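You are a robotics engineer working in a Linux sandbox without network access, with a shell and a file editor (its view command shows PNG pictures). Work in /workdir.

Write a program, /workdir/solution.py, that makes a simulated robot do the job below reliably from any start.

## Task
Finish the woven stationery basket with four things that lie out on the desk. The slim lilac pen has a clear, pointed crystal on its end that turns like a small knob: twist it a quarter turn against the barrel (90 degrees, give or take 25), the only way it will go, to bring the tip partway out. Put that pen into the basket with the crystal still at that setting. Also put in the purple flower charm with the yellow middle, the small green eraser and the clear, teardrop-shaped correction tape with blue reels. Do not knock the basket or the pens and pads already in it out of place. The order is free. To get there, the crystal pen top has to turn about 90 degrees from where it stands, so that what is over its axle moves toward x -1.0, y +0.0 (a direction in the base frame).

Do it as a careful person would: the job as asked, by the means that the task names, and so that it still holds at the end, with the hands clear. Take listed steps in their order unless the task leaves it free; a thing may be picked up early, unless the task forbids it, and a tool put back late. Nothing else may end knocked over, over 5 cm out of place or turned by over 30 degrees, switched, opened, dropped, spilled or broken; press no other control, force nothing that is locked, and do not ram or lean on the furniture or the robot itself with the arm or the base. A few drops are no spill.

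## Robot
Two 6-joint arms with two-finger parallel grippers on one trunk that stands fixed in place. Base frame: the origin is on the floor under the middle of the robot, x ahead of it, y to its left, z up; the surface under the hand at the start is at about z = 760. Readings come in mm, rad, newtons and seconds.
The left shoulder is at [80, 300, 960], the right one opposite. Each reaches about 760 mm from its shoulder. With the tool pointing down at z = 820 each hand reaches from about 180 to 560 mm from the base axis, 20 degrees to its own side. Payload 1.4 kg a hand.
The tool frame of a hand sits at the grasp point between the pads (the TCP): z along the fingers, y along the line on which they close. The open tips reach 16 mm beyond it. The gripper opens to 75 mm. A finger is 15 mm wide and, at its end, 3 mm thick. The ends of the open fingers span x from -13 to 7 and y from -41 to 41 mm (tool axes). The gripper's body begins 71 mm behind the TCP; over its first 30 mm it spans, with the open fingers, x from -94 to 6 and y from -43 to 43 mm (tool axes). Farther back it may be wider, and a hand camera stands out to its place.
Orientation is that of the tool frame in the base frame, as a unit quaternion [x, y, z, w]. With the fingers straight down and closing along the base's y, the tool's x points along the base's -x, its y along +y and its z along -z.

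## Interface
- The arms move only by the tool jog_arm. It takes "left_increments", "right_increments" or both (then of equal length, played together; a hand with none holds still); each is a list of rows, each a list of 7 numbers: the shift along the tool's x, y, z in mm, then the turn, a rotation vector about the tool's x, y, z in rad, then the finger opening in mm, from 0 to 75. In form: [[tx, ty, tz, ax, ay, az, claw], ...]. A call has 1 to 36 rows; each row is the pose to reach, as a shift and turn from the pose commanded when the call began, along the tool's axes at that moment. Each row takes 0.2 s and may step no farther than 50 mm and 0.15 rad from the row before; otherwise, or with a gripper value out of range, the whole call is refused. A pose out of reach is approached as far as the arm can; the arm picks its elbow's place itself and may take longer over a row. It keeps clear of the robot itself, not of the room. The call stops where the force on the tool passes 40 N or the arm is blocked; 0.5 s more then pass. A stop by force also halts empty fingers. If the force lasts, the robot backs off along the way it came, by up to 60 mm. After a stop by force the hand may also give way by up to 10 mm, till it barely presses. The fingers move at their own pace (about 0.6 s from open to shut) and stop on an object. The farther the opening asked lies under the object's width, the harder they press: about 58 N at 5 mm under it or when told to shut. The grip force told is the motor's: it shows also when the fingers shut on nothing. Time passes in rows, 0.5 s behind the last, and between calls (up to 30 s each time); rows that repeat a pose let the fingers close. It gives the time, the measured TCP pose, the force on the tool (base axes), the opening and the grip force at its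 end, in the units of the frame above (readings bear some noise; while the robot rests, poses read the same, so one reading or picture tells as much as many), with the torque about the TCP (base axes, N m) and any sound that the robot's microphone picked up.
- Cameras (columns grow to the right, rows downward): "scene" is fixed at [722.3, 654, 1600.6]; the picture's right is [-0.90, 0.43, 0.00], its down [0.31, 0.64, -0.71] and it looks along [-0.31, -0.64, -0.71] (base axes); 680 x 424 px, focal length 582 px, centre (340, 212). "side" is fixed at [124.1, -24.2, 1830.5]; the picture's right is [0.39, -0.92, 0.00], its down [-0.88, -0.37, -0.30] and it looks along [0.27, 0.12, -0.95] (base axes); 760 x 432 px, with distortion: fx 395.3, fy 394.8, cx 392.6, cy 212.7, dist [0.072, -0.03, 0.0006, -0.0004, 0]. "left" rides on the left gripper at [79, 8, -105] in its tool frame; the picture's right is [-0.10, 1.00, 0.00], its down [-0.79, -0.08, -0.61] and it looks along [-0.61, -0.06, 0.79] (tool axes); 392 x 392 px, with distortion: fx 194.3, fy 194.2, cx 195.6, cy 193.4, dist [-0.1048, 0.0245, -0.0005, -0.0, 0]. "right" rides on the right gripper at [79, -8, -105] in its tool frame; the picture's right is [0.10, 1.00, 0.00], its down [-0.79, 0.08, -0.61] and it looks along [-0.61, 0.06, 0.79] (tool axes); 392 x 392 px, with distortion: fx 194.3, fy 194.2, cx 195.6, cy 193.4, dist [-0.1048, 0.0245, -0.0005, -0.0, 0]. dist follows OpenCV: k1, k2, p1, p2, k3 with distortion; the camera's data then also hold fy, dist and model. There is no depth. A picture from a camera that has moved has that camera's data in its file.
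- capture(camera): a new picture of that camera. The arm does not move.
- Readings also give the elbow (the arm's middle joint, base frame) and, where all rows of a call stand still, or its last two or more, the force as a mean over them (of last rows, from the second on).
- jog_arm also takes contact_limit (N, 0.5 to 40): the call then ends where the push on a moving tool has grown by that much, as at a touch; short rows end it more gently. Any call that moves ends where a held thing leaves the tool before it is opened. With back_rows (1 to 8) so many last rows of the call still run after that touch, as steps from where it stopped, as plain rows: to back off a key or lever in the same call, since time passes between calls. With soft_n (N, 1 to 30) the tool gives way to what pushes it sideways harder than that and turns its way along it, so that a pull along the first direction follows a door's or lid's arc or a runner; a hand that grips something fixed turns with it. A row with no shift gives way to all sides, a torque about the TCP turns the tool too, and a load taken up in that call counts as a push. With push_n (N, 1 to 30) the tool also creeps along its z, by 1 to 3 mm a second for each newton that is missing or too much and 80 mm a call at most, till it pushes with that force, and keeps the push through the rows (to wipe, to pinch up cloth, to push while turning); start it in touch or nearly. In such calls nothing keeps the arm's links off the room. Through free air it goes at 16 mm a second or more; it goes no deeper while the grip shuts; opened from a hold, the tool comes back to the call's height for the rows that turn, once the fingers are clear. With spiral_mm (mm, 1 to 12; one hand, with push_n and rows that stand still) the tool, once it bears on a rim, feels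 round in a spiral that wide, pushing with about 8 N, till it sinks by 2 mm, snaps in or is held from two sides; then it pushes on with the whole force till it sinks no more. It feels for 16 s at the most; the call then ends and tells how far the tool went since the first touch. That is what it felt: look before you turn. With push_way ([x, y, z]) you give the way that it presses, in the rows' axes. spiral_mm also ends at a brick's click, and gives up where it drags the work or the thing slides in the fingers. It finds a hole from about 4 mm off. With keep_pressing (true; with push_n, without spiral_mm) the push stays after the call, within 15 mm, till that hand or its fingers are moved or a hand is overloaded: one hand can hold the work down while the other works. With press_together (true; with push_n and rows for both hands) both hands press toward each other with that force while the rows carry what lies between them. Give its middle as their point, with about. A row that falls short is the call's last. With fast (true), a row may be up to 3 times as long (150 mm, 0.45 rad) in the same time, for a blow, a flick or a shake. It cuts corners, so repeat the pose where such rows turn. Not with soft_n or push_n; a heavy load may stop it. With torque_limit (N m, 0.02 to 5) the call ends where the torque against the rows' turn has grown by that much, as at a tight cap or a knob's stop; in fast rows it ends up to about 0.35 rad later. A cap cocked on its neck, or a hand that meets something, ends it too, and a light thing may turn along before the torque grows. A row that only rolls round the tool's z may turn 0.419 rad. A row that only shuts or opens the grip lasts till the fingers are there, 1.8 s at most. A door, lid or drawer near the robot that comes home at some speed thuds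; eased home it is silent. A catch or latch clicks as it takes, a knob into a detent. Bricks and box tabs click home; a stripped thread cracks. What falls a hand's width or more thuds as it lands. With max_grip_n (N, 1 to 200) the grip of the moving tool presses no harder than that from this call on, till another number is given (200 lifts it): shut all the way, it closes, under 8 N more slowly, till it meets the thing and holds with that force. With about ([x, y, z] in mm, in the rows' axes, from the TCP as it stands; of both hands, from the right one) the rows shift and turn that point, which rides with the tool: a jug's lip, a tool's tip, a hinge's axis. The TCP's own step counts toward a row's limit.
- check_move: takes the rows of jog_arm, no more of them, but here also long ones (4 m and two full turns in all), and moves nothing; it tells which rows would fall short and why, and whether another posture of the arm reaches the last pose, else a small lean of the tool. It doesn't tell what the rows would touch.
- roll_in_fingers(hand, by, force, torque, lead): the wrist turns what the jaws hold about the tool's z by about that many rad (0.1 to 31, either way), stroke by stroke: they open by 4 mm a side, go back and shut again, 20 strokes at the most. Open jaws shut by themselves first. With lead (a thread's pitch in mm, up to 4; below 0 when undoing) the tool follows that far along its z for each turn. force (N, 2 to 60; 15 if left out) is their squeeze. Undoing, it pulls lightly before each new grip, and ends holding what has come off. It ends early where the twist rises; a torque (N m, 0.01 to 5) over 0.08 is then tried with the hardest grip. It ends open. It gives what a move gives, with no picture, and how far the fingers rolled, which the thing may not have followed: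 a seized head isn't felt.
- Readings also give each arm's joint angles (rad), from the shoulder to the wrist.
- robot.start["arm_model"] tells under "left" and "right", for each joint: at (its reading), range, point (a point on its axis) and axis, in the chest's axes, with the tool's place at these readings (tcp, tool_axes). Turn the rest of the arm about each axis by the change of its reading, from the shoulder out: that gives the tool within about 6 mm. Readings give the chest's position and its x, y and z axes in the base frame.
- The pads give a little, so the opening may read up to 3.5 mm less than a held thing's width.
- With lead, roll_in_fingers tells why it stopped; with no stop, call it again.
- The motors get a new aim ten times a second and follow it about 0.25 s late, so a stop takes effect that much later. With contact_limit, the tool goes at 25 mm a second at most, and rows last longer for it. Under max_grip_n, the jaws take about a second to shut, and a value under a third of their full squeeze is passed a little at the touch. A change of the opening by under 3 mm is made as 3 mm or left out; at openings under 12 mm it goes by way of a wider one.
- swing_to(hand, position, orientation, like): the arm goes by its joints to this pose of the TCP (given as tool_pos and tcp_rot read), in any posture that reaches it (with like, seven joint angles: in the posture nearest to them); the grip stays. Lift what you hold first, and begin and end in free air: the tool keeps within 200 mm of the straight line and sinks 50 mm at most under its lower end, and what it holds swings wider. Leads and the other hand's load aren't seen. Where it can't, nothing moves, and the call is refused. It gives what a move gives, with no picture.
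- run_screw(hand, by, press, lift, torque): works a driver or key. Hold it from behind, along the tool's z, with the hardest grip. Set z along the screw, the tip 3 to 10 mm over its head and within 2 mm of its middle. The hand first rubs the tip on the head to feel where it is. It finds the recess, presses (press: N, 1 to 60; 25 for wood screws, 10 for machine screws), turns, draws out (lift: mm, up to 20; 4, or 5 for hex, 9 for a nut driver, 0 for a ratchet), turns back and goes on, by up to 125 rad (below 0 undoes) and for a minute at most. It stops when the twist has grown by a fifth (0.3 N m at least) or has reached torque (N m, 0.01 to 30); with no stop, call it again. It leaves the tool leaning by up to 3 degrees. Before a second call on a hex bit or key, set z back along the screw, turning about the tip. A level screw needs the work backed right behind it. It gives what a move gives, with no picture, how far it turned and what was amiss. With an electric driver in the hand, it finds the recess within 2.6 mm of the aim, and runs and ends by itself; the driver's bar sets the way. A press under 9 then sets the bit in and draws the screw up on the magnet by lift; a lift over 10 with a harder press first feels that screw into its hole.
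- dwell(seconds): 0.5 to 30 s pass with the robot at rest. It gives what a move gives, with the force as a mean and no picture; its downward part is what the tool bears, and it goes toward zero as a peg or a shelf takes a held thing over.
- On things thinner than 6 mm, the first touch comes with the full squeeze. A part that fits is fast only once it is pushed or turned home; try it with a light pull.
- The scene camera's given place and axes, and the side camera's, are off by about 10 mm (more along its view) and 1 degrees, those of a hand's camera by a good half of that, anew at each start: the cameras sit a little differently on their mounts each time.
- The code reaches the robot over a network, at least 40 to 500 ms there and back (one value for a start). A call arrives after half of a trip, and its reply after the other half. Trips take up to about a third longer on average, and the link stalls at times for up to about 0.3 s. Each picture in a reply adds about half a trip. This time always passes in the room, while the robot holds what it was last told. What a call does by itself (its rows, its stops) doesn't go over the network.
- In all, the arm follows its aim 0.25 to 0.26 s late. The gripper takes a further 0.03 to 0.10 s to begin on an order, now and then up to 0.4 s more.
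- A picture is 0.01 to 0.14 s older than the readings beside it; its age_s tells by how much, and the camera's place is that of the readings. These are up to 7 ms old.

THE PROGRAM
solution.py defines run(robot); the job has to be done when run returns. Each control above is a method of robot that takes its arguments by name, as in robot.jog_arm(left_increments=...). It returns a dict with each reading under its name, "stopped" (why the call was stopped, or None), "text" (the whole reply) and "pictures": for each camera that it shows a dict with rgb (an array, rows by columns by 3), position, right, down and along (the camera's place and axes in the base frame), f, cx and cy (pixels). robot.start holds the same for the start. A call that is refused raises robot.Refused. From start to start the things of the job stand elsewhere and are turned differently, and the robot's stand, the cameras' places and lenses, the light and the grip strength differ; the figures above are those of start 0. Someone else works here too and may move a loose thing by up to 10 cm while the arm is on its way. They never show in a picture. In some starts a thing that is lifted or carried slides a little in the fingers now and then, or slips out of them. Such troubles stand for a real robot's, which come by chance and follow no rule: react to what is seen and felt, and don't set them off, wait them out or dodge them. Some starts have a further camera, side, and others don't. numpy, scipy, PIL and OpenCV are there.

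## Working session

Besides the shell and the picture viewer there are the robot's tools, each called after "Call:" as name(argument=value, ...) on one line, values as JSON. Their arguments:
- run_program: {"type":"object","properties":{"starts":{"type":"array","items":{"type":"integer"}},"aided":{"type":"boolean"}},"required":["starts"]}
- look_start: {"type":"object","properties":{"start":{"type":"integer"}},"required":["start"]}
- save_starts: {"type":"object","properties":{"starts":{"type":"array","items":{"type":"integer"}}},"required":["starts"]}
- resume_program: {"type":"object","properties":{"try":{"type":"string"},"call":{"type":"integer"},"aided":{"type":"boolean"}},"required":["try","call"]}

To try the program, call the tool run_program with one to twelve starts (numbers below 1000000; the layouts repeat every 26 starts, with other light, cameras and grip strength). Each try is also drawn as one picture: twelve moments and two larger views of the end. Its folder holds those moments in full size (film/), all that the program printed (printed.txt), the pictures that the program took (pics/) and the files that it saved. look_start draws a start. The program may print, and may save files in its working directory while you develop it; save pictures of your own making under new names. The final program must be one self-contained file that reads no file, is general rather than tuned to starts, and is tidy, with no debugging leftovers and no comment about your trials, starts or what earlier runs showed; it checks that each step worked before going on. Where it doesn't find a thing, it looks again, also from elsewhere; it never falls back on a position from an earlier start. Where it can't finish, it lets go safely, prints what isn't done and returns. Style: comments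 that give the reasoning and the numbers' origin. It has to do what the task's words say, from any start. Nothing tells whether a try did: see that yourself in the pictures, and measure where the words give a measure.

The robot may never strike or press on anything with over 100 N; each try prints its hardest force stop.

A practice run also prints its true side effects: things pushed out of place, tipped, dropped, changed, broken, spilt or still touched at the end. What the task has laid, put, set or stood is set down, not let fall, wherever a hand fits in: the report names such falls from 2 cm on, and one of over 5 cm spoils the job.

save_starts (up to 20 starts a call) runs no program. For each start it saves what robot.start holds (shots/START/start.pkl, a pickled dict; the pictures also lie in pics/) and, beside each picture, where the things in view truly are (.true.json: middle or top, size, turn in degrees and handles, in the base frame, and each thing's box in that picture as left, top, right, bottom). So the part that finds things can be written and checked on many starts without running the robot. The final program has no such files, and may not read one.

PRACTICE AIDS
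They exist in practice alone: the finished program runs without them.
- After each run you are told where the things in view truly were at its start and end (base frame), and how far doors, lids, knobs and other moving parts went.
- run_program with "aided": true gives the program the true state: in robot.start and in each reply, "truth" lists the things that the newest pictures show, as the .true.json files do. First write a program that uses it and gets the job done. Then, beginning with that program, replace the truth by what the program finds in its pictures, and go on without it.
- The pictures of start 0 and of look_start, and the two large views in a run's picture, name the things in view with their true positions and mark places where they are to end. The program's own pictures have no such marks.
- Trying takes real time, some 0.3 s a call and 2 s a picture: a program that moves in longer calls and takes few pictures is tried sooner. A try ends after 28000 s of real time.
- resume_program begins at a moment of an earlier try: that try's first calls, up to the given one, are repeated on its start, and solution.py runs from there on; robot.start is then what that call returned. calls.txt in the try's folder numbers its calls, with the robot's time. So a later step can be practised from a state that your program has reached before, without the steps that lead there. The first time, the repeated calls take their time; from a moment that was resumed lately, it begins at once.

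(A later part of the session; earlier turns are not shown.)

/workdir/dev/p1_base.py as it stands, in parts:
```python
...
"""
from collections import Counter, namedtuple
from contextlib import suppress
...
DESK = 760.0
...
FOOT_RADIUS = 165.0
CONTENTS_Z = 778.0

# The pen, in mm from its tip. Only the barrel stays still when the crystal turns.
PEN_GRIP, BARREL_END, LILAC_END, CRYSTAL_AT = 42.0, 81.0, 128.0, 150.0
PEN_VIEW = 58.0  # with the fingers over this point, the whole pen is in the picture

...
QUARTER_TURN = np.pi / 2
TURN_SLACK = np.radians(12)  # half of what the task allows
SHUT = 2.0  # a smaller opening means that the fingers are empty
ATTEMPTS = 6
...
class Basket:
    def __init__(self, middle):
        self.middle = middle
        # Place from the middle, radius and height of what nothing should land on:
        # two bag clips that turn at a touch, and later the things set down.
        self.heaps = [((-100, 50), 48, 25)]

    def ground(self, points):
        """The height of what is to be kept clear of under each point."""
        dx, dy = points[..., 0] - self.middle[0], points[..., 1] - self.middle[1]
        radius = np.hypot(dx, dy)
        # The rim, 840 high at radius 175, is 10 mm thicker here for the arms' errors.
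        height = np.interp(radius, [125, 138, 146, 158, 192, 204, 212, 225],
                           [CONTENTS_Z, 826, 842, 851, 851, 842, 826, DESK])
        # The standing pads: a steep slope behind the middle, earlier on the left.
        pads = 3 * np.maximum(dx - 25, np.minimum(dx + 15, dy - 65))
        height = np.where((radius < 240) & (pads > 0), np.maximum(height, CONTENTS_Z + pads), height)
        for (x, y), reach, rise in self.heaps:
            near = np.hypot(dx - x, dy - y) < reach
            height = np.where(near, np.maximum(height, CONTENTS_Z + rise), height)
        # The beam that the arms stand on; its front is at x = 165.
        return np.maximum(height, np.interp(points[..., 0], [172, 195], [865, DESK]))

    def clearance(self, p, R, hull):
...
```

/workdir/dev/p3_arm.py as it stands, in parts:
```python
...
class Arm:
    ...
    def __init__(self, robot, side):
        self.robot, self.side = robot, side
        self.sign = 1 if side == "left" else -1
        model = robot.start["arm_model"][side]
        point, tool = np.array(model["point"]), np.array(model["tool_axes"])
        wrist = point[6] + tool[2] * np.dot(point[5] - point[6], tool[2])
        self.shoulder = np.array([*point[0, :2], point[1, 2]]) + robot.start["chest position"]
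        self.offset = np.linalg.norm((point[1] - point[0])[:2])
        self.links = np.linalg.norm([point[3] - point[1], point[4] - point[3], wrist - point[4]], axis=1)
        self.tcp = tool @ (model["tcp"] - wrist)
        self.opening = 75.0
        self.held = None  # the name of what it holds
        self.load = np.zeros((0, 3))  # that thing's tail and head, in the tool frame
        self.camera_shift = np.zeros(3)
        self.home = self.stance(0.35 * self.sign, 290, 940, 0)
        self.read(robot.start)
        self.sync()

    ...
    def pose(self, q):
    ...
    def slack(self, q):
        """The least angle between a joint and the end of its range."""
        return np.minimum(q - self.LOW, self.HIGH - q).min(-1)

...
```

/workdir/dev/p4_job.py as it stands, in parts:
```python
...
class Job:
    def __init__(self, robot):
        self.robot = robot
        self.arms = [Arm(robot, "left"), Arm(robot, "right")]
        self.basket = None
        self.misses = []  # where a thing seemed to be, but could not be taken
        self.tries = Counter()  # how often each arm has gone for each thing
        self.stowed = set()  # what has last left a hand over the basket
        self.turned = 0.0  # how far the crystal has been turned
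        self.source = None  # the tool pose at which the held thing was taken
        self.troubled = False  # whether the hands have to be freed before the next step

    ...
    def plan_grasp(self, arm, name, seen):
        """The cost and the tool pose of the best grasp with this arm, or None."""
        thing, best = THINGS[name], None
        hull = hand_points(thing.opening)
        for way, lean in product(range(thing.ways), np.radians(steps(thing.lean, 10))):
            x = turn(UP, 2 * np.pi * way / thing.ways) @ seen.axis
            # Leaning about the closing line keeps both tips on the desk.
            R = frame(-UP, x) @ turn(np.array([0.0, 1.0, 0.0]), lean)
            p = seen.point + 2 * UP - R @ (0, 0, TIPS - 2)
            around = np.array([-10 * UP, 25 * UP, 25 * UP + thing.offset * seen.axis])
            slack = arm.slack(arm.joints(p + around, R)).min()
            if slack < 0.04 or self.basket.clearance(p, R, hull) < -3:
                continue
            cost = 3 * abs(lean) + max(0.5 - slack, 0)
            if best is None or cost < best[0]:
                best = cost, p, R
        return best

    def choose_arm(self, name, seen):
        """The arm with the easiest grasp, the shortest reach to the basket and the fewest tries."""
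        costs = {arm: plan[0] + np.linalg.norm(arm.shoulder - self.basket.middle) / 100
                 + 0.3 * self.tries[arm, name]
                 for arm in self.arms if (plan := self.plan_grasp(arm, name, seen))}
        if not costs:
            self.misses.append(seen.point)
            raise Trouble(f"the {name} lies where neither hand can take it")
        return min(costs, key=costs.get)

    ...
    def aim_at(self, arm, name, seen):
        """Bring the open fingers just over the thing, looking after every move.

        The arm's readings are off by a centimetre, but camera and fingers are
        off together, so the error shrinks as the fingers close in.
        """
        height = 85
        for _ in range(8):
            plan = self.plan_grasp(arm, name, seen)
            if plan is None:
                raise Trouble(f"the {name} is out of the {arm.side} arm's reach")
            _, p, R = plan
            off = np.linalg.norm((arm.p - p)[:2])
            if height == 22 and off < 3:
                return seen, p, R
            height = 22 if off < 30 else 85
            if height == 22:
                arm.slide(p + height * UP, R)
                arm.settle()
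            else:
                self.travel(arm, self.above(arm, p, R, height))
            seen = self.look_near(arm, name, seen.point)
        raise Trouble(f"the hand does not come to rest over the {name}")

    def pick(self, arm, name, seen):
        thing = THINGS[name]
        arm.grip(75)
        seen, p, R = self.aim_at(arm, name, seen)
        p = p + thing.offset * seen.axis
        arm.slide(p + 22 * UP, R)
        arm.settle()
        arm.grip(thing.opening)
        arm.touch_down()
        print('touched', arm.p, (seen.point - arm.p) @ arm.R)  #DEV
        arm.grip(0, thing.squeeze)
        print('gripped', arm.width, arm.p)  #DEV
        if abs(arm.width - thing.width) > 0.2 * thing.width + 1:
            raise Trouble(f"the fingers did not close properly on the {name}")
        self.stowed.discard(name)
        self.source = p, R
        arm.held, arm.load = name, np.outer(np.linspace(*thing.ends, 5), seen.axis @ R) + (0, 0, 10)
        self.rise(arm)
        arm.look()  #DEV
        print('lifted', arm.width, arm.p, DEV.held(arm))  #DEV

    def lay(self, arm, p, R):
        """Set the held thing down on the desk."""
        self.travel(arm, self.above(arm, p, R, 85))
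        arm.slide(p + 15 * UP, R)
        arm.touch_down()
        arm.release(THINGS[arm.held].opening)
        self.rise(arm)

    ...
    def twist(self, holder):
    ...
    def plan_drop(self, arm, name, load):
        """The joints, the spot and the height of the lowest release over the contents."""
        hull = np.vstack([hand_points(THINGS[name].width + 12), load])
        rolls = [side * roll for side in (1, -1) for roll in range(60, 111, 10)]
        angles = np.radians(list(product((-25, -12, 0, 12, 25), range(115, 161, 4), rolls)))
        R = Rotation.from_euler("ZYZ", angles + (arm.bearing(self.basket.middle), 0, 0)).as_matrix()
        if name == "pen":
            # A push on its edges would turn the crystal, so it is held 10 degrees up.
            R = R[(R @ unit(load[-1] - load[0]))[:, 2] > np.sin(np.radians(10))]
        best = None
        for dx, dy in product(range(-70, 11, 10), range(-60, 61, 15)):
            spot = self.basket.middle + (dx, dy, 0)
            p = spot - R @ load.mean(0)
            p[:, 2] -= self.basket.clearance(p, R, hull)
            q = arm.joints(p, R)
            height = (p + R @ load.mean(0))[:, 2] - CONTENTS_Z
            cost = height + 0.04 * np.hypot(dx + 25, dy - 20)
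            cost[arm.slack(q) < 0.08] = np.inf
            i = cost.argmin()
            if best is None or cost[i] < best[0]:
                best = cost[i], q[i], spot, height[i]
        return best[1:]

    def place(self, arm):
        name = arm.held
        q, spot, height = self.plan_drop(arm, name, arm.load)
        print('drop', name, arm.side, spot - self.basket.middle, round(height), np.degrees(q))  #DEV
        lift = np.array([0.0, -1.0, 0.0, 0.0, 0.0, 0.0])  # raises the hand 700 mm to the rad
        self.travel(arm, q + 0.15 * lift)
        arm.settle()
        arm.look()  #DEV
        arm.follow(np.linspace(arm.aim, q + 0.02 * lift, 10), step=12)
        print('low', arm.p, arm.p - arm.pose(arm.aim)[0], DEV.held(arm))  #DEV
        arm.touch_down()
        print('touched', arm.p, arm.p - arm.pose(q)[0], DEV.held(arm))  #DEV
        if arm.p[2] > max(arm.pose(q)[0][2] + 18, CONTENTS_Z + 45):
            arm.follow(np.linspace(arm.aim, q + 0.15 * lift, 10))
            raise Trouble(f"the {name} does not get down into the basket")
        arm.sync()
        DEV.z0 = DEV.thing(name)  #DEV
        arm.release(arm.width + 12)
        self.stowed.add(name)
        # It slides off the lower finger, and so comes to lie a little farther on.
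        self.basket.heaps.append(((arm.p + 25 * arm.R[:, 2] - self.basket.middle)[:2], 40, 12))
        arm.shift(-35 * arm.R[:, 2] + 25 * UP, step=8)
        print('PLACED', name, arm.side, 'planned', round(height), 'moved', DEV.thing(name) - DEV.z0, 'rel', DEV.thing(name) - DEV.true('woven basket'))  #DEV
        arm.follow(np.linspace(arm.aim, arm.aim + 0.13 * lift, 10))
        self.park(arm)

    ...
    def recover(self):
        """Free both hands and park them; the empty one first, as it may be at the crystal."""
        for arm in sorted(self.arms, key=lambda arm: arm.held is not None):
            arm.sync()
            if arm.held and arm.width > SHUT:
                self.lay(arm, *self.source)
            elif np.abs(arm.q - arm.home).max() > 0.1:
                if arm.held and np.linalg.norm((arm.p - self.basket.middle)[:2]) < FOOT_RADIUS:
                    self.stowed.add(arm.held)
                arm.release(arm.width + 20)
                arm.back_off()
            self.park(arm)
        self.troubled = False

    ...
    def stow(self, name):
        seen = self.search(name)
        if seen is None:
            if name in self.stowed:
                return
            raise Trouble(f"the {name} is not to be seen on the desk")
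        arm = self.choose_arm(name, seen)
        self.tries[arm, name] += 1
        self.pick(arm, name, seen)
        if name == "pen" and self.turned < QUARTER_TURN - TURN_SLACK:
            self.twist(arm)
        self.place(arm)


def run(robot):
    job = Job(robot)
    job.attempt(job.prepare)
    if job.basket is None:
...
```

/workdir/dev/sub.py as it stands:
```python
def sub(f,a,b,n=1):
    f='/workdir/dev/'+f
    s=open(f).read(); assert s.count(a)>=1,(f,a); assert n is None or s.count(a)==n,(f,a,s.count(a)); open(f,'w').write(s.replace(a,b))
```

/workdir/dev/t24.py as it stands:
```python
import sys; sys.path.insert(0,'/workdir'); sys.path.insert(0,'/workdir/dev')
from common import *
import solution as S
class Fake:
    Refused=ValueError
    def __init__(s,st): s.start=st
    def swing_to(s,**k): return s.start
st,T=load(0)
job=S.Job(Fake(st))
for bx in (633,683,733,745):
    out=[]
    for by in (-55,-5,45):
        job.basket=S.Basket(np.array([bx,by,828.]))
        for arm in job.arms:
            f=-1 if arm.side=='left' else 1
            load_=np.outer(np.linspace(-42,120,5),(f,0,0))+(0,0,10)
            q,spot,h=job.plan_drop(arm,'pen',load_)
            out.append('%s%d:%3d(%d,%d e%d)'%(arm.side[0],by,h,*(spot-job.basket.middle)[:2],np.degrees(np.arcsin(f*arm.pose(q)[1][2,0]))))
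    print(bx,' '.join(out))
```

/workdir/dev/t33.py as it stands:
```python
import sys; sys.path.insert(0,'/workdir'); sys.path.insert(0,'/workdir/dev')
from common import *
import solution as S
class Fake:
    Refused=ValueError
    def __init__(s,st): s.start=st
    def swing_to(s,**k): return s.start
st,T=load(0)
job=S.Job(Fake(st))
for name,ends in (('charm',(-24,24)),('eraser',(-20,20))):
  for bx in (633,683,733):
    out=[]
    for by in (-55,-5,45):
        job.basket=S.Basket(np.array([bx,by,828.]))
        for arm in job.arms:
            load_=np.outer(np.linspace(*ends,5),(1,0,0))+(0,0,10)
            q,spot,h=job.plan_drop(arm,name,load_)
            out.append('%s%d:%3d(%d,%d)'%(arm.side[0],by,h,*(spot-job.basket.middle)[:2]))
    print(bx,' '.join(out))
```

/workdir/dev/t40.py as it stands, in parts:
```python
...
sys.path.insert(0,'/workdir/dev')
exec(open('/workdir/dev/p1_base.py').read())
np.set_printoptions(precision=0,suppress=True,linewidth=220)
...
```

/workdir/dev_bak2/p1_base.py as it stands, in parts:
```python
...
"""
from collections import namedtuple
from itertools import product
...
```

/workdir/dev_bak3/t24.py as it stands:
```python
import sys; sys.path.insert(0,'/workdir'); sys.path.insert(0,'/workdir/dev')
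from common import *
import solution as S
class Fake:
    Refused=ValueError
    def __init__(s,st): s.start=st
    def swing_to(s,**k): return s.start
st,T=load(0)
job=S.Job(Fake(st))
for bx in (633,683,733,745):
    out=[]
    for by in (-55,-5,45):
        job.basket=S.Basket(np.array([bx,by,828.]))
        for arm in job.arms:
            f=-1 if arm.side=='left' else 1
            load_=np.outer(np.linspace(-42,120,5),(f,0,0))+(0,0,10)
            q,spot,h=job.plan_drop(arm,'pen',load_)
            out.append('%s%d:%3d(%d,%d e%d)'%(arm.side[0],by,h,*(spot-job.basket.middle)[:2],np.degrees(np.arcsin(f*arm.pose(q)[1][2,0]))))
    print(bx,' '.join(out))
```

```bash
cd /workdir; python - <<'E'
import sys; sys.path.insert(0,'dev')
from sub import sub
sub('p1_base.py','''CONTENTS_Z = 778.0
''','''CONTENTS_Z = 778.0
# Two bag clips and two magnets in it turn or flip at a touch: their places
# from the basket's middle, and how far to keep from them.
TRINKETS = (((-100, 50), 48), ((-47, 95), 50))
''')
sub('p1_base.py','''        # Place from the middle, radius and height of what nothing should land on:
        # two bag clips that turn at a touch, and later the things set down.
        self.heaps = [((-100, 50), 48, 25)]
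''','''        # Place, radius and height of what stands out over the flat contents.
        self.heaps = [(place, reach, 20) for place, reach in TRINKETS]
''')
sub('p1_base.py','''        # The beam that the arms stand on; its front is at x = 165.
        return np.maximum(height, np.interp(points[..., 0], [172, 195], [865, DESK]))
''','''        # The robot: the beam, with its front at x = 165, and the shoulders on it.
        height = np.maximum(height, np.interp(points[..., 0], [175, 198], [865, DESK]))
        return np.where(np.hypot(points[..., 0] - 80, np.abs(points[..., 1]) - 300) < 70, 1000, height)
''')
sub('p3_arm.py','''        self.camera_shift = np.zeros(3)
''','''        self.grasp = None  # the tool pose of the latest grasp planned for it
        self.tried = []  # those of its earlier attempts
        self.camera_shift = np.zeros(3)
''')
sub('p4_job.py','''        self.tries = Counter()  # how often each arm has gone for each thing
''','')
sub('p1_base.py','from collections import Counter, namedtuple','from collections import namedtuple')
sub('p4_job.py','''        self.source = None  # the tool pose at which the held thing was taken
''','')
sub('p4_job.py','''            cost = 3 * abs(lean) + max(0.5 - slack, 0)
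''','''            # Best is upright, far from the joints' limits and like the hand's present
            # pose. A grasp that was tried here before counts as leaning by 12 degrees.
            repeats = sum(np.linalg.norm(p - p0) < 40 and np.abs(R - R0).max() < 0.12 for p0, R0 in arm.tried)
            cost = 3 * abs(lean) + max(0.5 - slack, 0) + 0.05 * np.linalg.norm(R - arm.R) + 0.6 * repeats
''')
sub('p4_job.py','''        """The arm with the easiest grasp, the shortest reach to the basket and the fewest tries."""
        costs = {arm: plan[0] + np.linalg.norm(arm.shoulder - self.basket.middle) / 100
                 + 0.3 * self.tries[arm, name]
''','''        """The arm with the easiest grasp and the shortest reach to the basket."""
        costs = {arm: plan[0] + np.linalg.norm(arm.shoulder - self.basket.middle) / 100
''')
sub('p4_job.py','''            _, p, R = plan
''','''            p, R = arm.grasp = plan[1:]
''')
sub('p4_job.py','''        self.source = p, R
''','''        arm.grasp = p, R
''')
sub('p4_job.py','''self.lay(arm, *self.source)''','''self.lay(arm, *arm.grasp)''')
sub('p4_job.py','''        self.tries[arm, name] += 1
        self.pick(arm, name, seen)
        if name == "pen" and self.turned < QUARTER_TURN - TURN_SLACK:
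            self.twist(arm)
        self.place(arm)
''','''        try:
            self.pick(arm, name, seen)
            if name == "pen" and self.turned < QUARTER_TURN - TURN_SLACK:
                self.twist(arm)
            self.place(arm)
        finally:
            if arm.grasp:
                arm.tried.append(arm.grasp)
''')
sub('p4_job.py','''            cost[arm.slack(q) < 0.08] = np.inf
''','''            cost[arm.slack(q) < 0.08] = np.inf
            # Let go, it slides off the lower finger and lands a little farther on.
            lands = (p + SLIDE * R[:, :, 2] - self.basket.middle)[:, None] + load @ R.transpose(0, 2, 1)
            for place, reach in TRINKETS:
                cost += np.maximum(reach - np.linalg.norm(lands[..., :2] - place, axis=-1).min(1), 0)
''')
sub('p4_job.py','''        # It slides off the lower finger, and so comes to lie a little farther on.
        self.basket.heaps.append(((arm.p + 25 * arm.R[:, 2] - self.basket.middle)[:2], 40, 12))
''','''        self.basket.heaps.append(((arm.p + SLIDE * arm.R[:, 2] - self.basket.middle)[:2], 40, 12))
''')
sub('p1_base.py','''SHUT = 2.0''','''SLIDE = 25.0  # how far a thing slides along the leaning fingers when they open
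SHUT = 2.0''')
E
dev/build.sh; python dev/t24.py; python dev/t33.py; python dev/t25.py
```

```text
633 l-55: 18(-50,15 e12) r-55: 18(0,30 e10) l-5: 16(-40,15 e10) r-5: 18(0,45 e10) l45: 16(-30,15 e10) r45: 19(0,45 e11)
683 l-55: 28(-50,-30 e13) r-55: 18(0,30 e10) l-5: 18(-40,0 e10) r-5: 20(0,45 e12) l45: 18(-50,15 e12) r45: 22(0,60 e15)
733 l-55: 54(-40,30 e14) r-55: 25(0,60 e15) l-5: 41(-40,15 e13) r-5: 48(-10,60 e16) l45: 33(-40,15 e12) r45: 58(-60,-60 e10)
745 l-55: 61(-40,30 e15) r-55: 34(0,60 e16) l-5: 49(-40,15 e14) r-5: 59(-10,60 e18) l45: 38(-10,60 e14) r45: 65(-70,-60 e10)
633 l-55: 19(-30,30) r-55: 15(-30,15) l-5: 15(-30,0) r-5: 15(-30,15) l45: 15(-30,15) r45: 17(-40,15)
683 l-55: 24(-50,-30) r-55: 16(-60,-30) l-5: 20(-40,-30) r-5: 18(-60,-15) l45: 18(-50,0) r45: 23(-50,15)
733 l-55: 45(-50,-15) r-55: 25(-40,15) l-5: 27(-40,-30) r-5: 27(-30,15) l45: 23(-60,-15) r45: 40(0,-45)
633 l-55: 14(-20,30) r-55: 12(-30,15) l-5: 12(-20,15) r-5: 12(-30,15) l45: 12(-30,15) r45: 13(-40,15)
683 l-55: 17(-60,-15) r-55: 13(-40,15) l-5: 16(-30,15) r-5: 15(-30,15) l45: 14(-30,30) r45: 17(-50,15)
733 l-55: 40(-30,45) r-55: 18(-30,15) l-5: 24(-40,-30) r-5: 21(-10,-60) l45: 17(-60,-15) r45: 36(-50,0)
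0 [683.  45.] charm l[l0.00]           tape r[l1.63 r0.05]      eraser l[l0.23 r2.53]    pen l[l0.10 r0.10]      
1 [733. -55.] charm l[l0.01 r1.10]     tape r[r0.03]            eraser l[l0.07]          pen r[r0.10]            
2 [683.  -5.] charm l[l0.06 r0.59]     tape r[r0.07]            eraser l[l0.00]          pen r[l0.37 r0.10]      
3 [733. -55.] charm r[l0.01 r0.00]     tape r[r0.08]            eraser l[l0.10]          pen r[r0.10]            
4 [733.  -5.] charm l[l0.01 r2.28]     tape r[r0.09]            eraser l[l0.09]          pen r[r0.10]            
5 [683.  -5.] charm l[l0.01 r1.23]     tape r[r0.04]            eraser l[l0.08]          pen r[l0.37 r0.10]      
6 [683.  -5.] charm r[l0.00 r0.00]     tape r[r0.06]            eraser l[l0.08]          pen r[l0.36 r0.10]      
7 [683.  -5.] charm l[l0.12 r0.41]     tape r[r0.01]            eraser l[l0.04 r2.01]    pen r[l0.37 r0.10]      
8 [683.  -5.] charm l[l0.03 r0.33]     tape r[r0.05]            eraser l[l0.06]          pen r[l0.37 r0.10]      
9 [683.  45.] charm l[l0.01 r1.11]     tape r[l1.81 r0.15]      eraser l[l0.08]          pen l[l0.10 r0.10]      
10 [733.  45.] charm l[l0.02 r1.69]     tape r[r0.09]            eraser l[l0.01]          pen l[l0.22 r0.10]      
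11 [733.  45.] charm l[l0.01 r1.89]     tape r[r0.08]            eraser l[l0.13]          pen l[l0.22 r0.10]      
12 [733.  -5.] charm l[l0.01 r1.69]     tape r[r0.07]            eraser l[l0.10]          pen r[r0.10]            
13 [633. -55.] charm r[l0.06 r0.39]     tape r[r0.54]            eraser l[l0.01]          pen r[r0.10]            
14 [683.  -5.] charm l[l0.04 r1.89]     tape r[l2.68 r0.01]      eraser l[l0.00]          pen r[l0.37 r0.10]      
15 [683.  -5.] charm l[l0.02 r2.18]     tape r[r0.06]            eraser l[l0.02 r1.10]    pen r[l0.37 r0.10]      
16 [733.  -5.] charm l[l0.02 r0.43]     tape r[l1.98 r0.07]      eraser l[l0.03]          pen r[r0.10]            
17 [733. -55.] charm l[l0.01 r1.53]     tape r[r0.54]            eraser l[l0.05]          pen r[r0.10]            
18 [683.  45.] charm l[l0.00]           tape r[r0.03]            eraser l[l0.03]          pen l[l0.10 r0.10]      
19 [683.  -5.] charm l[l0.02 r1.30]     tape r[r0.06]            eraser l[l0.01 r0.79]    pen r[l0.37 r0.10]      
20 [683. -55.] charm l[l0.01 r0.48]     tape r[r0.06]            eraser l[l0.11 r1.66]    pen r[r0.10]            
21 [633. -55.] charm r[l0.02 r0.02]     tape r[l2.62 r0.07]      eraser l[l0.11 r1.38]    pen r[r0.10]            
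22 [733.  -5.] charm l[l0.00 r0.04]     tape r[r0.05]            eraser l[l0.09 r2.41]    pen r[r0.10]            
23 [683. -55.] charm r[l0.02 r0.02]     tape r[r0.07]            eraser l[l0.02]          pen r[r0.10]            
24 [683.  -5.] charm l[l0.02]           tape r[r0.02]            eraser l[l0.08]          pen r[l0.37 r0.10]      
25 [683.  -5.] charm l[l0.00 r0.17]     tape r[r0.07]            eraser l[l0.30]          pen r[l0.37 r0.10]      
```

```bash
cd /workdir; cp solution.py /tmp/sol_new.py; cat dev_bak3/p[1-4]_*.py dev/shim.py > solution.py; python dev/t24.py; python dev/t33.py; cp /tmp/sol_new.py solution.py; grep -h -A4 "^drop pen" runs/01[3-8]_start{4,12,16,1,3,17,10,11}/printed.txt 2>/dev/null | grep -v "^low\|^--\|^MOVED\|^left out" | cut -c1-160
```

```text
633 l-55: 16(-50,45 e10) r-55: 18(-20,30 e10) l-5: 16(-30,30 e10) r-5: 18(-40,30 e10) l45: 16(-30,15 e10) r45: 18(-30,45 e10)
683 l-55: 28(-50,-30 e13) r-55: 18(-30,45 e10) l-5: 18(-30,30 e10) r-5: 20(0,45 e12) l45: 18(-50,30 e12) r45: 22(0,60 e15)
733 l-55: 51(-40,60 e13) r-55: 25(0,60 e15) l-5: 41(-30,30 e13) r-5: 48(-10,60 e16) l45: 29(-50,15 e11) r45: 58(-60,-60 e10)
745 l-55: 55(-70,60 e12) r-55: 34(0,60 e16) l-5: 46(-50,15 e13) r-5: 55(-70,-15 e10) l45: 36(-60,45 e11) r45: 62(-60,-60 e11)
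633 l-55: 18(-30,60) r-55: 15(-30,15) l-5: 16(-10,30) r-5: 15(-30,0) l45: 15(-30,0) r45: 16(-60,-15)
683 l-55: 25(-50,-30) r-55: 16(-60,-30) l-5: 20(-40,-30) r-5: 18(-60,-15) l45: 17(-60,-30) r45: 24(-30,15)
733 l-55: 45(-50,-15) r-55: 25(-40,15) l-5: 31(0,45) r-5: 27(-30,15) l45: 25(-40,-30) r45: 38(-60,15)
633 l-55: 14(-10,15) r-55: 12(-30,15) l-5: 12(-20,15) r-5: 12(-30,15) l45: 12(-20,15) r45: 13(-50,0)
683 l-55: 19(-10,30) r-55: 12(-70,-15) l-5: 16(-20,30) r-5: 15(-30,15) l45: 14(-20,30) r45: 16(-60,-15)
733 l-55: 39(-30,45) r-55: 18(-30,15) l-5: 24(-40,-30) r-5: 21(-10,45) l45: 18(-10,45) r45: 36(-50,0)
drop pen right [-10.  60.   0.] 50 [ 21.5  80.4  24.3  18.4   1.6 109. ]
touched [732.1  15.9 799.9] [  7.4   4.2 -22. ] #220 true [739.   8. 797.] in tool [-9.7  2.5  4.2] 
PLACED pen right planned 50 moved [ 18.   9. -12.] rel [ 24.  22. -24.]
drop pen right [ 0. 60.  0.] 50 [ 21.3  84.3  23.7   7.    2.  109.1]
touched [742.1  18.8 824.4] [5.4 3.8 4. ] #231 true [757.  15. 801.] in tool [-14.8 -12.9  20. ] 
PLACED pen right planned 50 moved [ 21.   6. -12.] rel [ 45.  26. -20.]
drop pen right [-60. -15.   0.] 20 [ 22.6  71.7  25.2  50.4   4.9 -87.5]
touched [686.7 -72.4 807.9] [14.3  4.9  1.1] #215 true [692. -68. 795.] in tool [-0.9  2.6 14.4] 
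PLACED pen right planned 20 moved [-3. -2. -3.] rel [-37. -15. -17.]
drop pen right [10. 15.  0.] 13 [17.1 85.1 15.6 26.3  2.5 98.1]
touched [745.9 -33.7 799.5] [8.1 4.3 2.5] #175 true [757. -52. 793.] in tool [-21.2   0.3   7. ] 
eased [747.  -34.4 800.7] #177 true [757. -52. 792.] in tool [-20.6  -2.1   7.6] 
PLACED pen right planned 13 moved [ 13.   6. -11.] rel [ 38.   9. -28.]
drop pen right [10. 15.  0.] 19 [15.3 84.9 18.  20.1  2.6 98.3]
touched [757.6 -55.4 796.3] [ 5.3  1.5 -6.4] #795 true [768. -62. 784.] in tool [-10.6  -5.   12.9] 
PLACED pen right planned 19 moved [-16.  -5.  -8.] rel [ 20. -12. -33.]
drop pen right [-70. -15.   0.] 22 [ 19.1  71.6  23.6  54.1  12.8 -90.5]
touched [691.5 -87.8 800.1] [17.7  5.7 -8.6] #228 true [692. -85. 786.] in tool [-0.   7.2 12.4] 
PLACED pen right planned 22 moved [-7. -2.  0.] rel [-49. -32. -23.]
drop pen left [-20. -45.   0.] 17 [ -22.    85.6   13.6   27.8    0.5 -100.3]
touched [732.7 -17.3 806.9] [12.1 -5.7  5.6] #190 true [739. -47. 803.] in tool [25.9 -0.8 16.3] 
eased [733.1 -16.6 809.4] #192 true [739. -48. 803.] in tool [27.2  1.7 17.8] 
PLACED pen left planned 17 moved [10.  2. -3.] rel [ 16. -91.  -9.]
drop pen left [-50.  45.   0.] 36 [-20.9  72.3  23.4  47.9   6.8 -79.1]
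touched [681.   34.4 802.5] [ 12.   -7.7 -11.6] #288 true [684.  16. 788.] in tool [18.  -0.8 15.3] 
PLACED pen left planned 36 moved [ 0. -1. -1.] rel [-48. -31. -22.]
drop pen left [-30.  30.   0.] 34 [-20.   74.3  22.5  42.2  -0.8  70.9]
touched [718.3 103.2 799.8] [ 13.5  -4.  -10.7] #222 true [723. 116. 788.] in tool [15.7 -3.4  8.2] 
PLACED pen left planned 34 moved [-1.  1. -5.] rel [-10.  72. -26.]
```

Call:
run_program(starts=[13,14,15,19,20,22,23], aided=true)

```text
start 13: the program ran to its end; ended at 493 s after 290 calls; force stops 0; side effects: none; picture: runs/020_start13/film.png
truly, at the start (base frame, mm): lilac crystal pen middle [280.0, -123.0, 764.0], turned 0.0 degrees; crystal pen top middle [281.0, -211.0, 766.0], turned to 0.0 degrees (shut 0.0, open 180.0); woven basket middle [633.0, -55.0, 809.0], turned -90.0 degrees; flower charm middle [395.0, 95.0, 766.0], turned 104.0 degrees; marbled eraser middle [386.0, 221.0, 765.0], turned 83.0 degrees; correction tape middle [247.0, -274.0, 766.0], turned -96.0 degrees; order pad middle [535.0, 290.0, 764.0], turned -86.0 degrees; correction tape takeup reel middle [249.0, -274.0, 765.0], turned to -0.0 degrees (shut 0.0, open 360.0); correction tape supply reel middle [230.0, -272.0, 765.0], turned to -0.0 degrees (shut 0.0, open 360.0); cream note card middle [490.0, 440.0, 761.0], turned -90.0 degrees; floral pocket mirror middle [491.0, 105.0, 765.0], turned -130.0 degrees; long marker cap middle [521.0, -118.0, 775.0], turned 83.0 degrees; green note card middle [590.0, 440.0, 761.0], turned -90.0 degrees; white pencil middle [575.0, -113.0, 774.0], turned 83.0 degrees; empty tape core middle [650.0, -350.0, 767.0], turned -90.0 degrees; black twin marker middle [586.0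, -126.0, 775.0], turned 83.0 degrees
truly, at the end (base frame, mm): lilac crystal pen middle [648.0, -62.0, 786.0], turned -172.0 degrees; crystal pen top middle [637.0, 25.0, 784.0], turned to 90.3 degrees (shut 0.0, open 180.0); woven basket middle [633.0, -55.0, 809.0], turned -90.0 degrees; flower charm middle [622.0, -27.0, 776.0], turned -114.0 degrees; marbled eraser middle [581.0, -34.0, 783.0], turned 93.0 degrees; correction tape middle [599.0, -31.0, 786.0], turned 15.0 degrees; cream note card middle [490.0, 440.0, 761.0], turned -90.0 degrees; order pad middle [535.0, 290.0, 764.0], turned -86.0 degrees; paper flower middle [540.0, 535.0, 760.0], turned -80.0 degrees; green note card middle [590.0, 440.0, 761.0], turned -90.0 degrees; ink pad lid middle [484.0, 630.0, 775.0], turned to -0.0 degrees (shut 0.0, open 178.0); ink pad middle [484.0, 630.0, 767.0], turned -90.0 degrees; empty tape core middle [650.0, -350.0, 767.0], turned -90.0 degrees; long marker cap middle [521.0, -118.0, 775.0], turned 83.0 degrees; floral pocket mirror middle [491.0, 105.0, 765.0], turned -130.0 degrees; label maker power key middle [687.0, -492.0, 801.0], slid to -0.0 (shut 0.0, open 2.0)
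truly, parts that move: crystal pen top turns from 0 (shut) to 180 (open) degrees: 0 at the start, 0 to 90.3 on the way, 90.3 at the end; correction tape takeup reel turns from 0 (shut) to 360 (open) degrees: -0 at the start, -0 to -0 on the way, 0 at the end; correction tape supply reel turns from 0 (shut) to 360 (open) degrees: -0 at the start, -0.1 to -0 on the way, -0.1 at the end; ink pad lid turns from 0 (shut) to 178 (open) degrees: -0 at the start, -0 to -0 on the way, -0 at the end; blue pocket notebook cover turns from 0 (shut) to 175 (open) degrees: -0 at the start, -0 to -0 on the way, -0 at the end; grey floral bag clip lever turns from 0 (shut) to 20 (open) degrees: -0 at the start, -0 to -0 on the way, -0 at the end; lemon print bag clip lever turns from 0 (shut) to 20 (open) degrees: -0 at the start, -0 to -0 on the way, -0 at the end; biscuit clip lever turns from 0 (shut) to 16 (open) degrees: -0 at the start, -0 to -0 on the way, -0 at the end
13.5] [ 7.2  5.1 12.7] #136 true [615. -52. 792.] in tool [ 7.6  5.9 22. ] 
PLACED tape right planned 14 moved [-1. -1. -4.] rel [-20.   1. -22.]
search eraser left 0.08 [395.2 221.8 760. ]
look eraser 0.0 0.03 off [  8.9  -5.4 103.1]
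look eraser 0.0 0.04 off [ 0.9  2.7 38.2]
touched [383.4 220.6 775.9] [ 0.5  0.9 15.9]
gripped 24.8 [384.1 217.2 775.4]
lifted 24.8 [379.5 218.7 831.7] #161 true [382. 219. 820.] in tool [-2.7  0.6 11.7] 
drop eraser left [-40.  15.   0.] 13 [ -31.3   70.7   24.2   65.8    8.5 -113. ]
low [580.7 -35.4 813.7] [-1.9 -0.2  1.1] #167 true [585. -33. 800.] in tool [-2.9  1.4 14.2] 
touched [585.7 -38.8 805.4] [ 5.8 -5.2  4.8] #168 true [590. -37. 793.] in tool [-2.4  1.2 13. ] 
PLACED eraser left planned 13 moved [ -9.   3. -10.] rel [-52.  21. -26.]
search pen right 0.08 [ 274.7 -166.2  760. ]
look pen 0.0 0.03 off [-25.9 -11.9  99.3]
look pen 0.0 0.01 off [-3.2  2.2 38.5]
look pen 0.0 0.02 off [ 2.2  0.1 38.4]
touched [ 283.9 -122.8  778.7] [17.7  2.1 18.6]
gripped 6.1 [ 287.2 -121.7  778.2]
lifted 6.1 [ 284.1 -126.3  836.1] #198 true [ 282. -127.  821.] in tool [ 0.4  2.3 15.1] 
presented right 1.0 grip 38.042262116427565 #203 true [283. -84. 843.] in tool [-3.2  5.5  4.7] 
   residuals [1.5068606109001923, 1.1785246261418898, 1.5470523779501086]
pen at [  9.9 -12.    3.3] [ 3.8 -1.9  1.2] vs true [-1.1 -3.4 -6.7]
   residuals [1.2395622871889063, 0.6499011532281275, 1.7318100285493412]
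pen at [ 2.5 -0.5 -0.8] [ 0.6  0.5 -0.2] vs true [-0.4 -1.1 -5.9]
before (array([276.8, -42.5, 940.4]), array([-0.1,  0.4,  0.9]), -0.0)
closed 11.2 (array([279. , -42.5, 940.4]), array([-0.1,  0.4,  0.9]), -0.0)
twisted 22 11.0 (array([277.8, -43.7, 942.5]), array([-0.1,  0.4,  0.9]), 20.0)
twisted 46 11.0 (array([277.8, -43.8, 942.5]), array([-0.1,  0.4,  0.9]), 43.2)
twisted 69 11.0 (array([278.9, -43.8, 944.5]), array([-0.1,  0.4,  0.9]), 66.9)
twisted 93 11.0 (array([278.9, -42.4, 940.4]), array([-0.1,  0.4,  0.9]), 90.3)
drop pen right [ 0. 30.  0.] 30 [ 18.4  56.8  57.1  33.3   3.1 105.2]
low [627.4 -56.4 823.6] [1.4 1.9 2.4] #247 true [635. -66. 811.] in tool [-12.7  -0.2  12.1] 
touched [638.9 -52.9 803.3] [15.7  6.3 -6. ] #249 true [648. -62. 792.] in tool [-12.3   1.1  11.8] 
PLACED pen right planned 30 moved [ 0.  0. -6.] rel [ 15.  -7. -23.]
MOVED [('teal highlighter', 6, 2), ('floral click pen', 4, -1), ('giant paper clip', 3, 2), ('teal highlighter cap', 5, 2), ('rainbow pocket notebook cover', 5, 0), ('floral pen button', 5, 0)]

start 14: the program ran to its end; ended at 466 s after 290 calls; force stops 0; side effects: none; picture: runs/020_start14/film.png
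truly, at the start (base frame, mm): lilac crystal pen middle [330.0, -73.0, 764.0], turned 0.0 degrees; crystal pen top middle [331.0, -161.0, 766.0], turned to 0.0 degrees (shut 0.0, open 180.0); woven basket middle [683.0, -5.0, 809.0], turned -90.0 degrees; flower charm middle [431.0, 167.0, 766.0], turned -95.0 degrees; marbled eraser middle [389.0, 295.0, 765.0], turned -87.0 degrees; correction tape middle [406.0, -169.0, 766.0], turned -79.0 degrees; correction tape supply reel middle [389.0, -173.0, 765.0], turned to -0.0 degrees (shut 0.0, open 360.0); correction tape takeup reel middle [408.0, -169.0, 765.0], turned to -0.0 degrees (shut 0.0, open 360.0); order pad middle [585.0, 340.0, 764.0], turned -86.0 degrees; floral pocket mirror middle [541.0, 155.0, 765.0], turned -130.0 degrees; cream note card middle [540.0, 490.0, 761.0], turned -90.0 degrees; grey floral bag clip lever middle [570.0, 68.0, 781.0], turned to -0.0 degrees (shut 0.0, open 20.0); long marker cap middle [571.0, -68.0, 775.0], turned 83.0 degrees; grey floral bag clip middle [572.0, 70.0, 775.0], turned -55.0 degrees; empty tape core middle [700.0, -300.0, 767.0], turned -90.0 degrees; pink flower magnet middle [638.0, 98.0, 783.0], turned -90.0 degrees
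truly, at the end (base frame, mm): lilac crystal pen middle [710.0, 4.0, 786.0], turned -165.0 degrees; crystal pen top middle [687.0, 89.0, 784.0], turned to 94.9 degrees (shut 0.0, open 180.0); woven basket middle [683.0, -5.0, 809.0], turned -90.0 degrees; flower charm middle [678.0, -44.0, 778.0], turned -50.0 degrees; marbled eraser middle [640.0, 2.0, 785.0], turned -11.0 degrees; correction tape middle [669.0, 13.0, 783.0], turned -174.0 degrees; cream note card middle [540.0, 490.0, 761.0], turned -90.0 degrees; order pad middle [585.0, 340.0, 764.0], turned -86.0 degrees; floral pocket mirror middle [541.0, 155.0, 765.0], turned -130.0 degrees; paper flower middle [590.0, 585.0, 760.0], turned -80.0 degrees; green note card middle [640.0, 490.0, 761.0], turned -90.0 degrees; ink pad lid middle [534.0, 680.0, 775.0], turned to -0.0 degrees (shut 0.0, open 178.0); ink pad middle [534.0, 680.0, 767.0], turned -90.0 degrees; blue card offcut middle [610.0, -620.0, 760.0], turned -28.0 degrees; empty tape core middle [700.0, -300.0, 767.0], turned -90.0 degrees; label maker power key middle [737.0, -442.0, 801.0], slid to -0.0 (shut 0.0, open 2.0)
truly, parts that move: crystal pen top turns from 0 (shut) to 180 (open) degrees: 0 at the start, 0 to 94.9 on the way, 94.9 at the end; correction tape supply reel turns from 0 (shut) to 360 (open) degrees: -0 at the start, -0 to -0 on the way, 0 at the end; correction tape takeup reel turns from 0 (shut) to 360 (open) degrees: -0 at the start, -0 to -0 on the way, -0 at the end; grey floral bag clip lever turns from 0 (shut) to 20 (open) degrees: -0 at the start, -0 to -0 on the way, -0 at the end; ink pad lid turns from 0 (shut) to 178 (open) degrees: -0 at the start, -0 to -0 on the way, -0 at the end; lemon print bag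 clip lever turns from 0 (shut) to 20 (open) degrees: -0 at the start, -0 to -0 on the way, -0 at the end; biscuit clip lever turns from 0 (shut) to 16 (open) degrees: -0 at the start, -0 to -0 on the way, -0 at the end; tie-dye memo pad cover turns from 0 (shut) to 190 (open) degrees: -0 at the start, -0 to -0 on the way, -0 at the end
r left [-60.   0.   0.] 16 [-24.6  70.4  27.7  52.8  -0.9 -88.4]
low [620.3  -9.  815.8] [ 0.9 -1.9  1.1] #129 true [628.  -6. 802.] in tool [-6.1  2.2 14.7] 
touched [627.6 -13.  804.7] [10.9 -7.2  2.3] #130 true [636. -11. 792.] in tool [-5.6  1.3 14.2] 
PLACED eraser left planned 16 moved [ 5.  0. -7.] rel [-42.  -6. -23.]
search pen right 0.14 [ 338.6 -100.6  760. ]
look pen 0.0 0.02 off [-12.1  10.2 104.5]
look pen 0.0 0.02 off [ 0.9  1.6 37.4]
touched [330.  -69.6 776.2] [17.8  2.5 16.2]
gripped 6.2 [332.2 -68.6 776. ]
   [stopped] 158 stopped in row 5 (right hand): the held thing left the tool; the commanded pose is now the measured one
Trouble: stopped in row 5 (right hand): the held thing left the tool; the commanded pose is now the measured one.
search pen right 0.1 [ 338.1 -104.4  760. ]
look pen 0.0 0.01 off [ -8.7  10.  104.1]
look pen 0.0 0.02 off [ 0.5  3.3 38.3]
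look pen 0.0 0.04 off [ 2.9 -1.4 36.8]
look pen 0.0 0.03 off [-2.3 -2.4 37.7]
look pen 0.0 0.02 off [-1.8  0.8 39.3]
touched [331.5 -75.7 776.3] [18.8  2.3 16.3]
gripped 6.2 [334.5 -74.3 775.8]
lifted 6.2 [329.8 -79.8 829.6] #200 true [334. -83. 816.] in tool [ 2.9 -4.3 13.6] 
presented right 1.0 grip 36.98191028337908 #204 true [337. -78. 841.] in tool [-4.2  2.4 12.5] 
   residuals [3.391884100447986, 1.2025971045566641, 4.183184751397926]
pen at [  4.8 -14.1  -6.3] [-1.7  1.  -0.8] vs true [-12.2  -0.3   2.4]
   residuals [4.58160937187326, 2.1732116136491535, 3.010447984831347]
pen at [-0.3  3.6  2.9] [ 0.1  0.9 -0.5] vs true [-9.4  0.7 -2. ]
before (array([322.5, -31.5, 934.8]), array([-0.1,  0.4,  0.9]), -0.0)
closed 11.0 (array([322.5, -31.5, 934.8]), array([-0.1,  0.4,  0.9]), 0.2)
twisted 22 10.8 (array([322.4, -31.6, 937.9]), array([-0.1,  0.4,  0.9]), 23.4)
twisted 46 10.8 (array([322.5, -31.7, 938.9]), array([-0.1,  0.4,  0.9]), 47.7)
twisted 70 10.8 (array([323.6, -31.8, 940. ]), array([-0.1,  0.4,  0.9]), 71.5)
twisted 93 10.8 (array([323.7, -32.7, 937.9]), array([-0.1,  0.4,  0.9]), 94.9)
drop pen right [ 0. 45.  0.] 32 [ 21.4  74.2  27.5  37.4   2.5 107.2]
low [687.2  -1.1 833.2] [ 3.   1.1 10.7] #247 true [696.  -5. 814.] in tool [-9.7 -5.6 18.3] 
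touched [693.6   2.7 808.3] [12.1  5.9 -0.9] #249 true [703.  -1. 790.] in tool [-9.7 -5.3 17.8] 
PLACED pen right planned 32 moved [ 6.  5. -4.] rel [ 27.   9. -23.]
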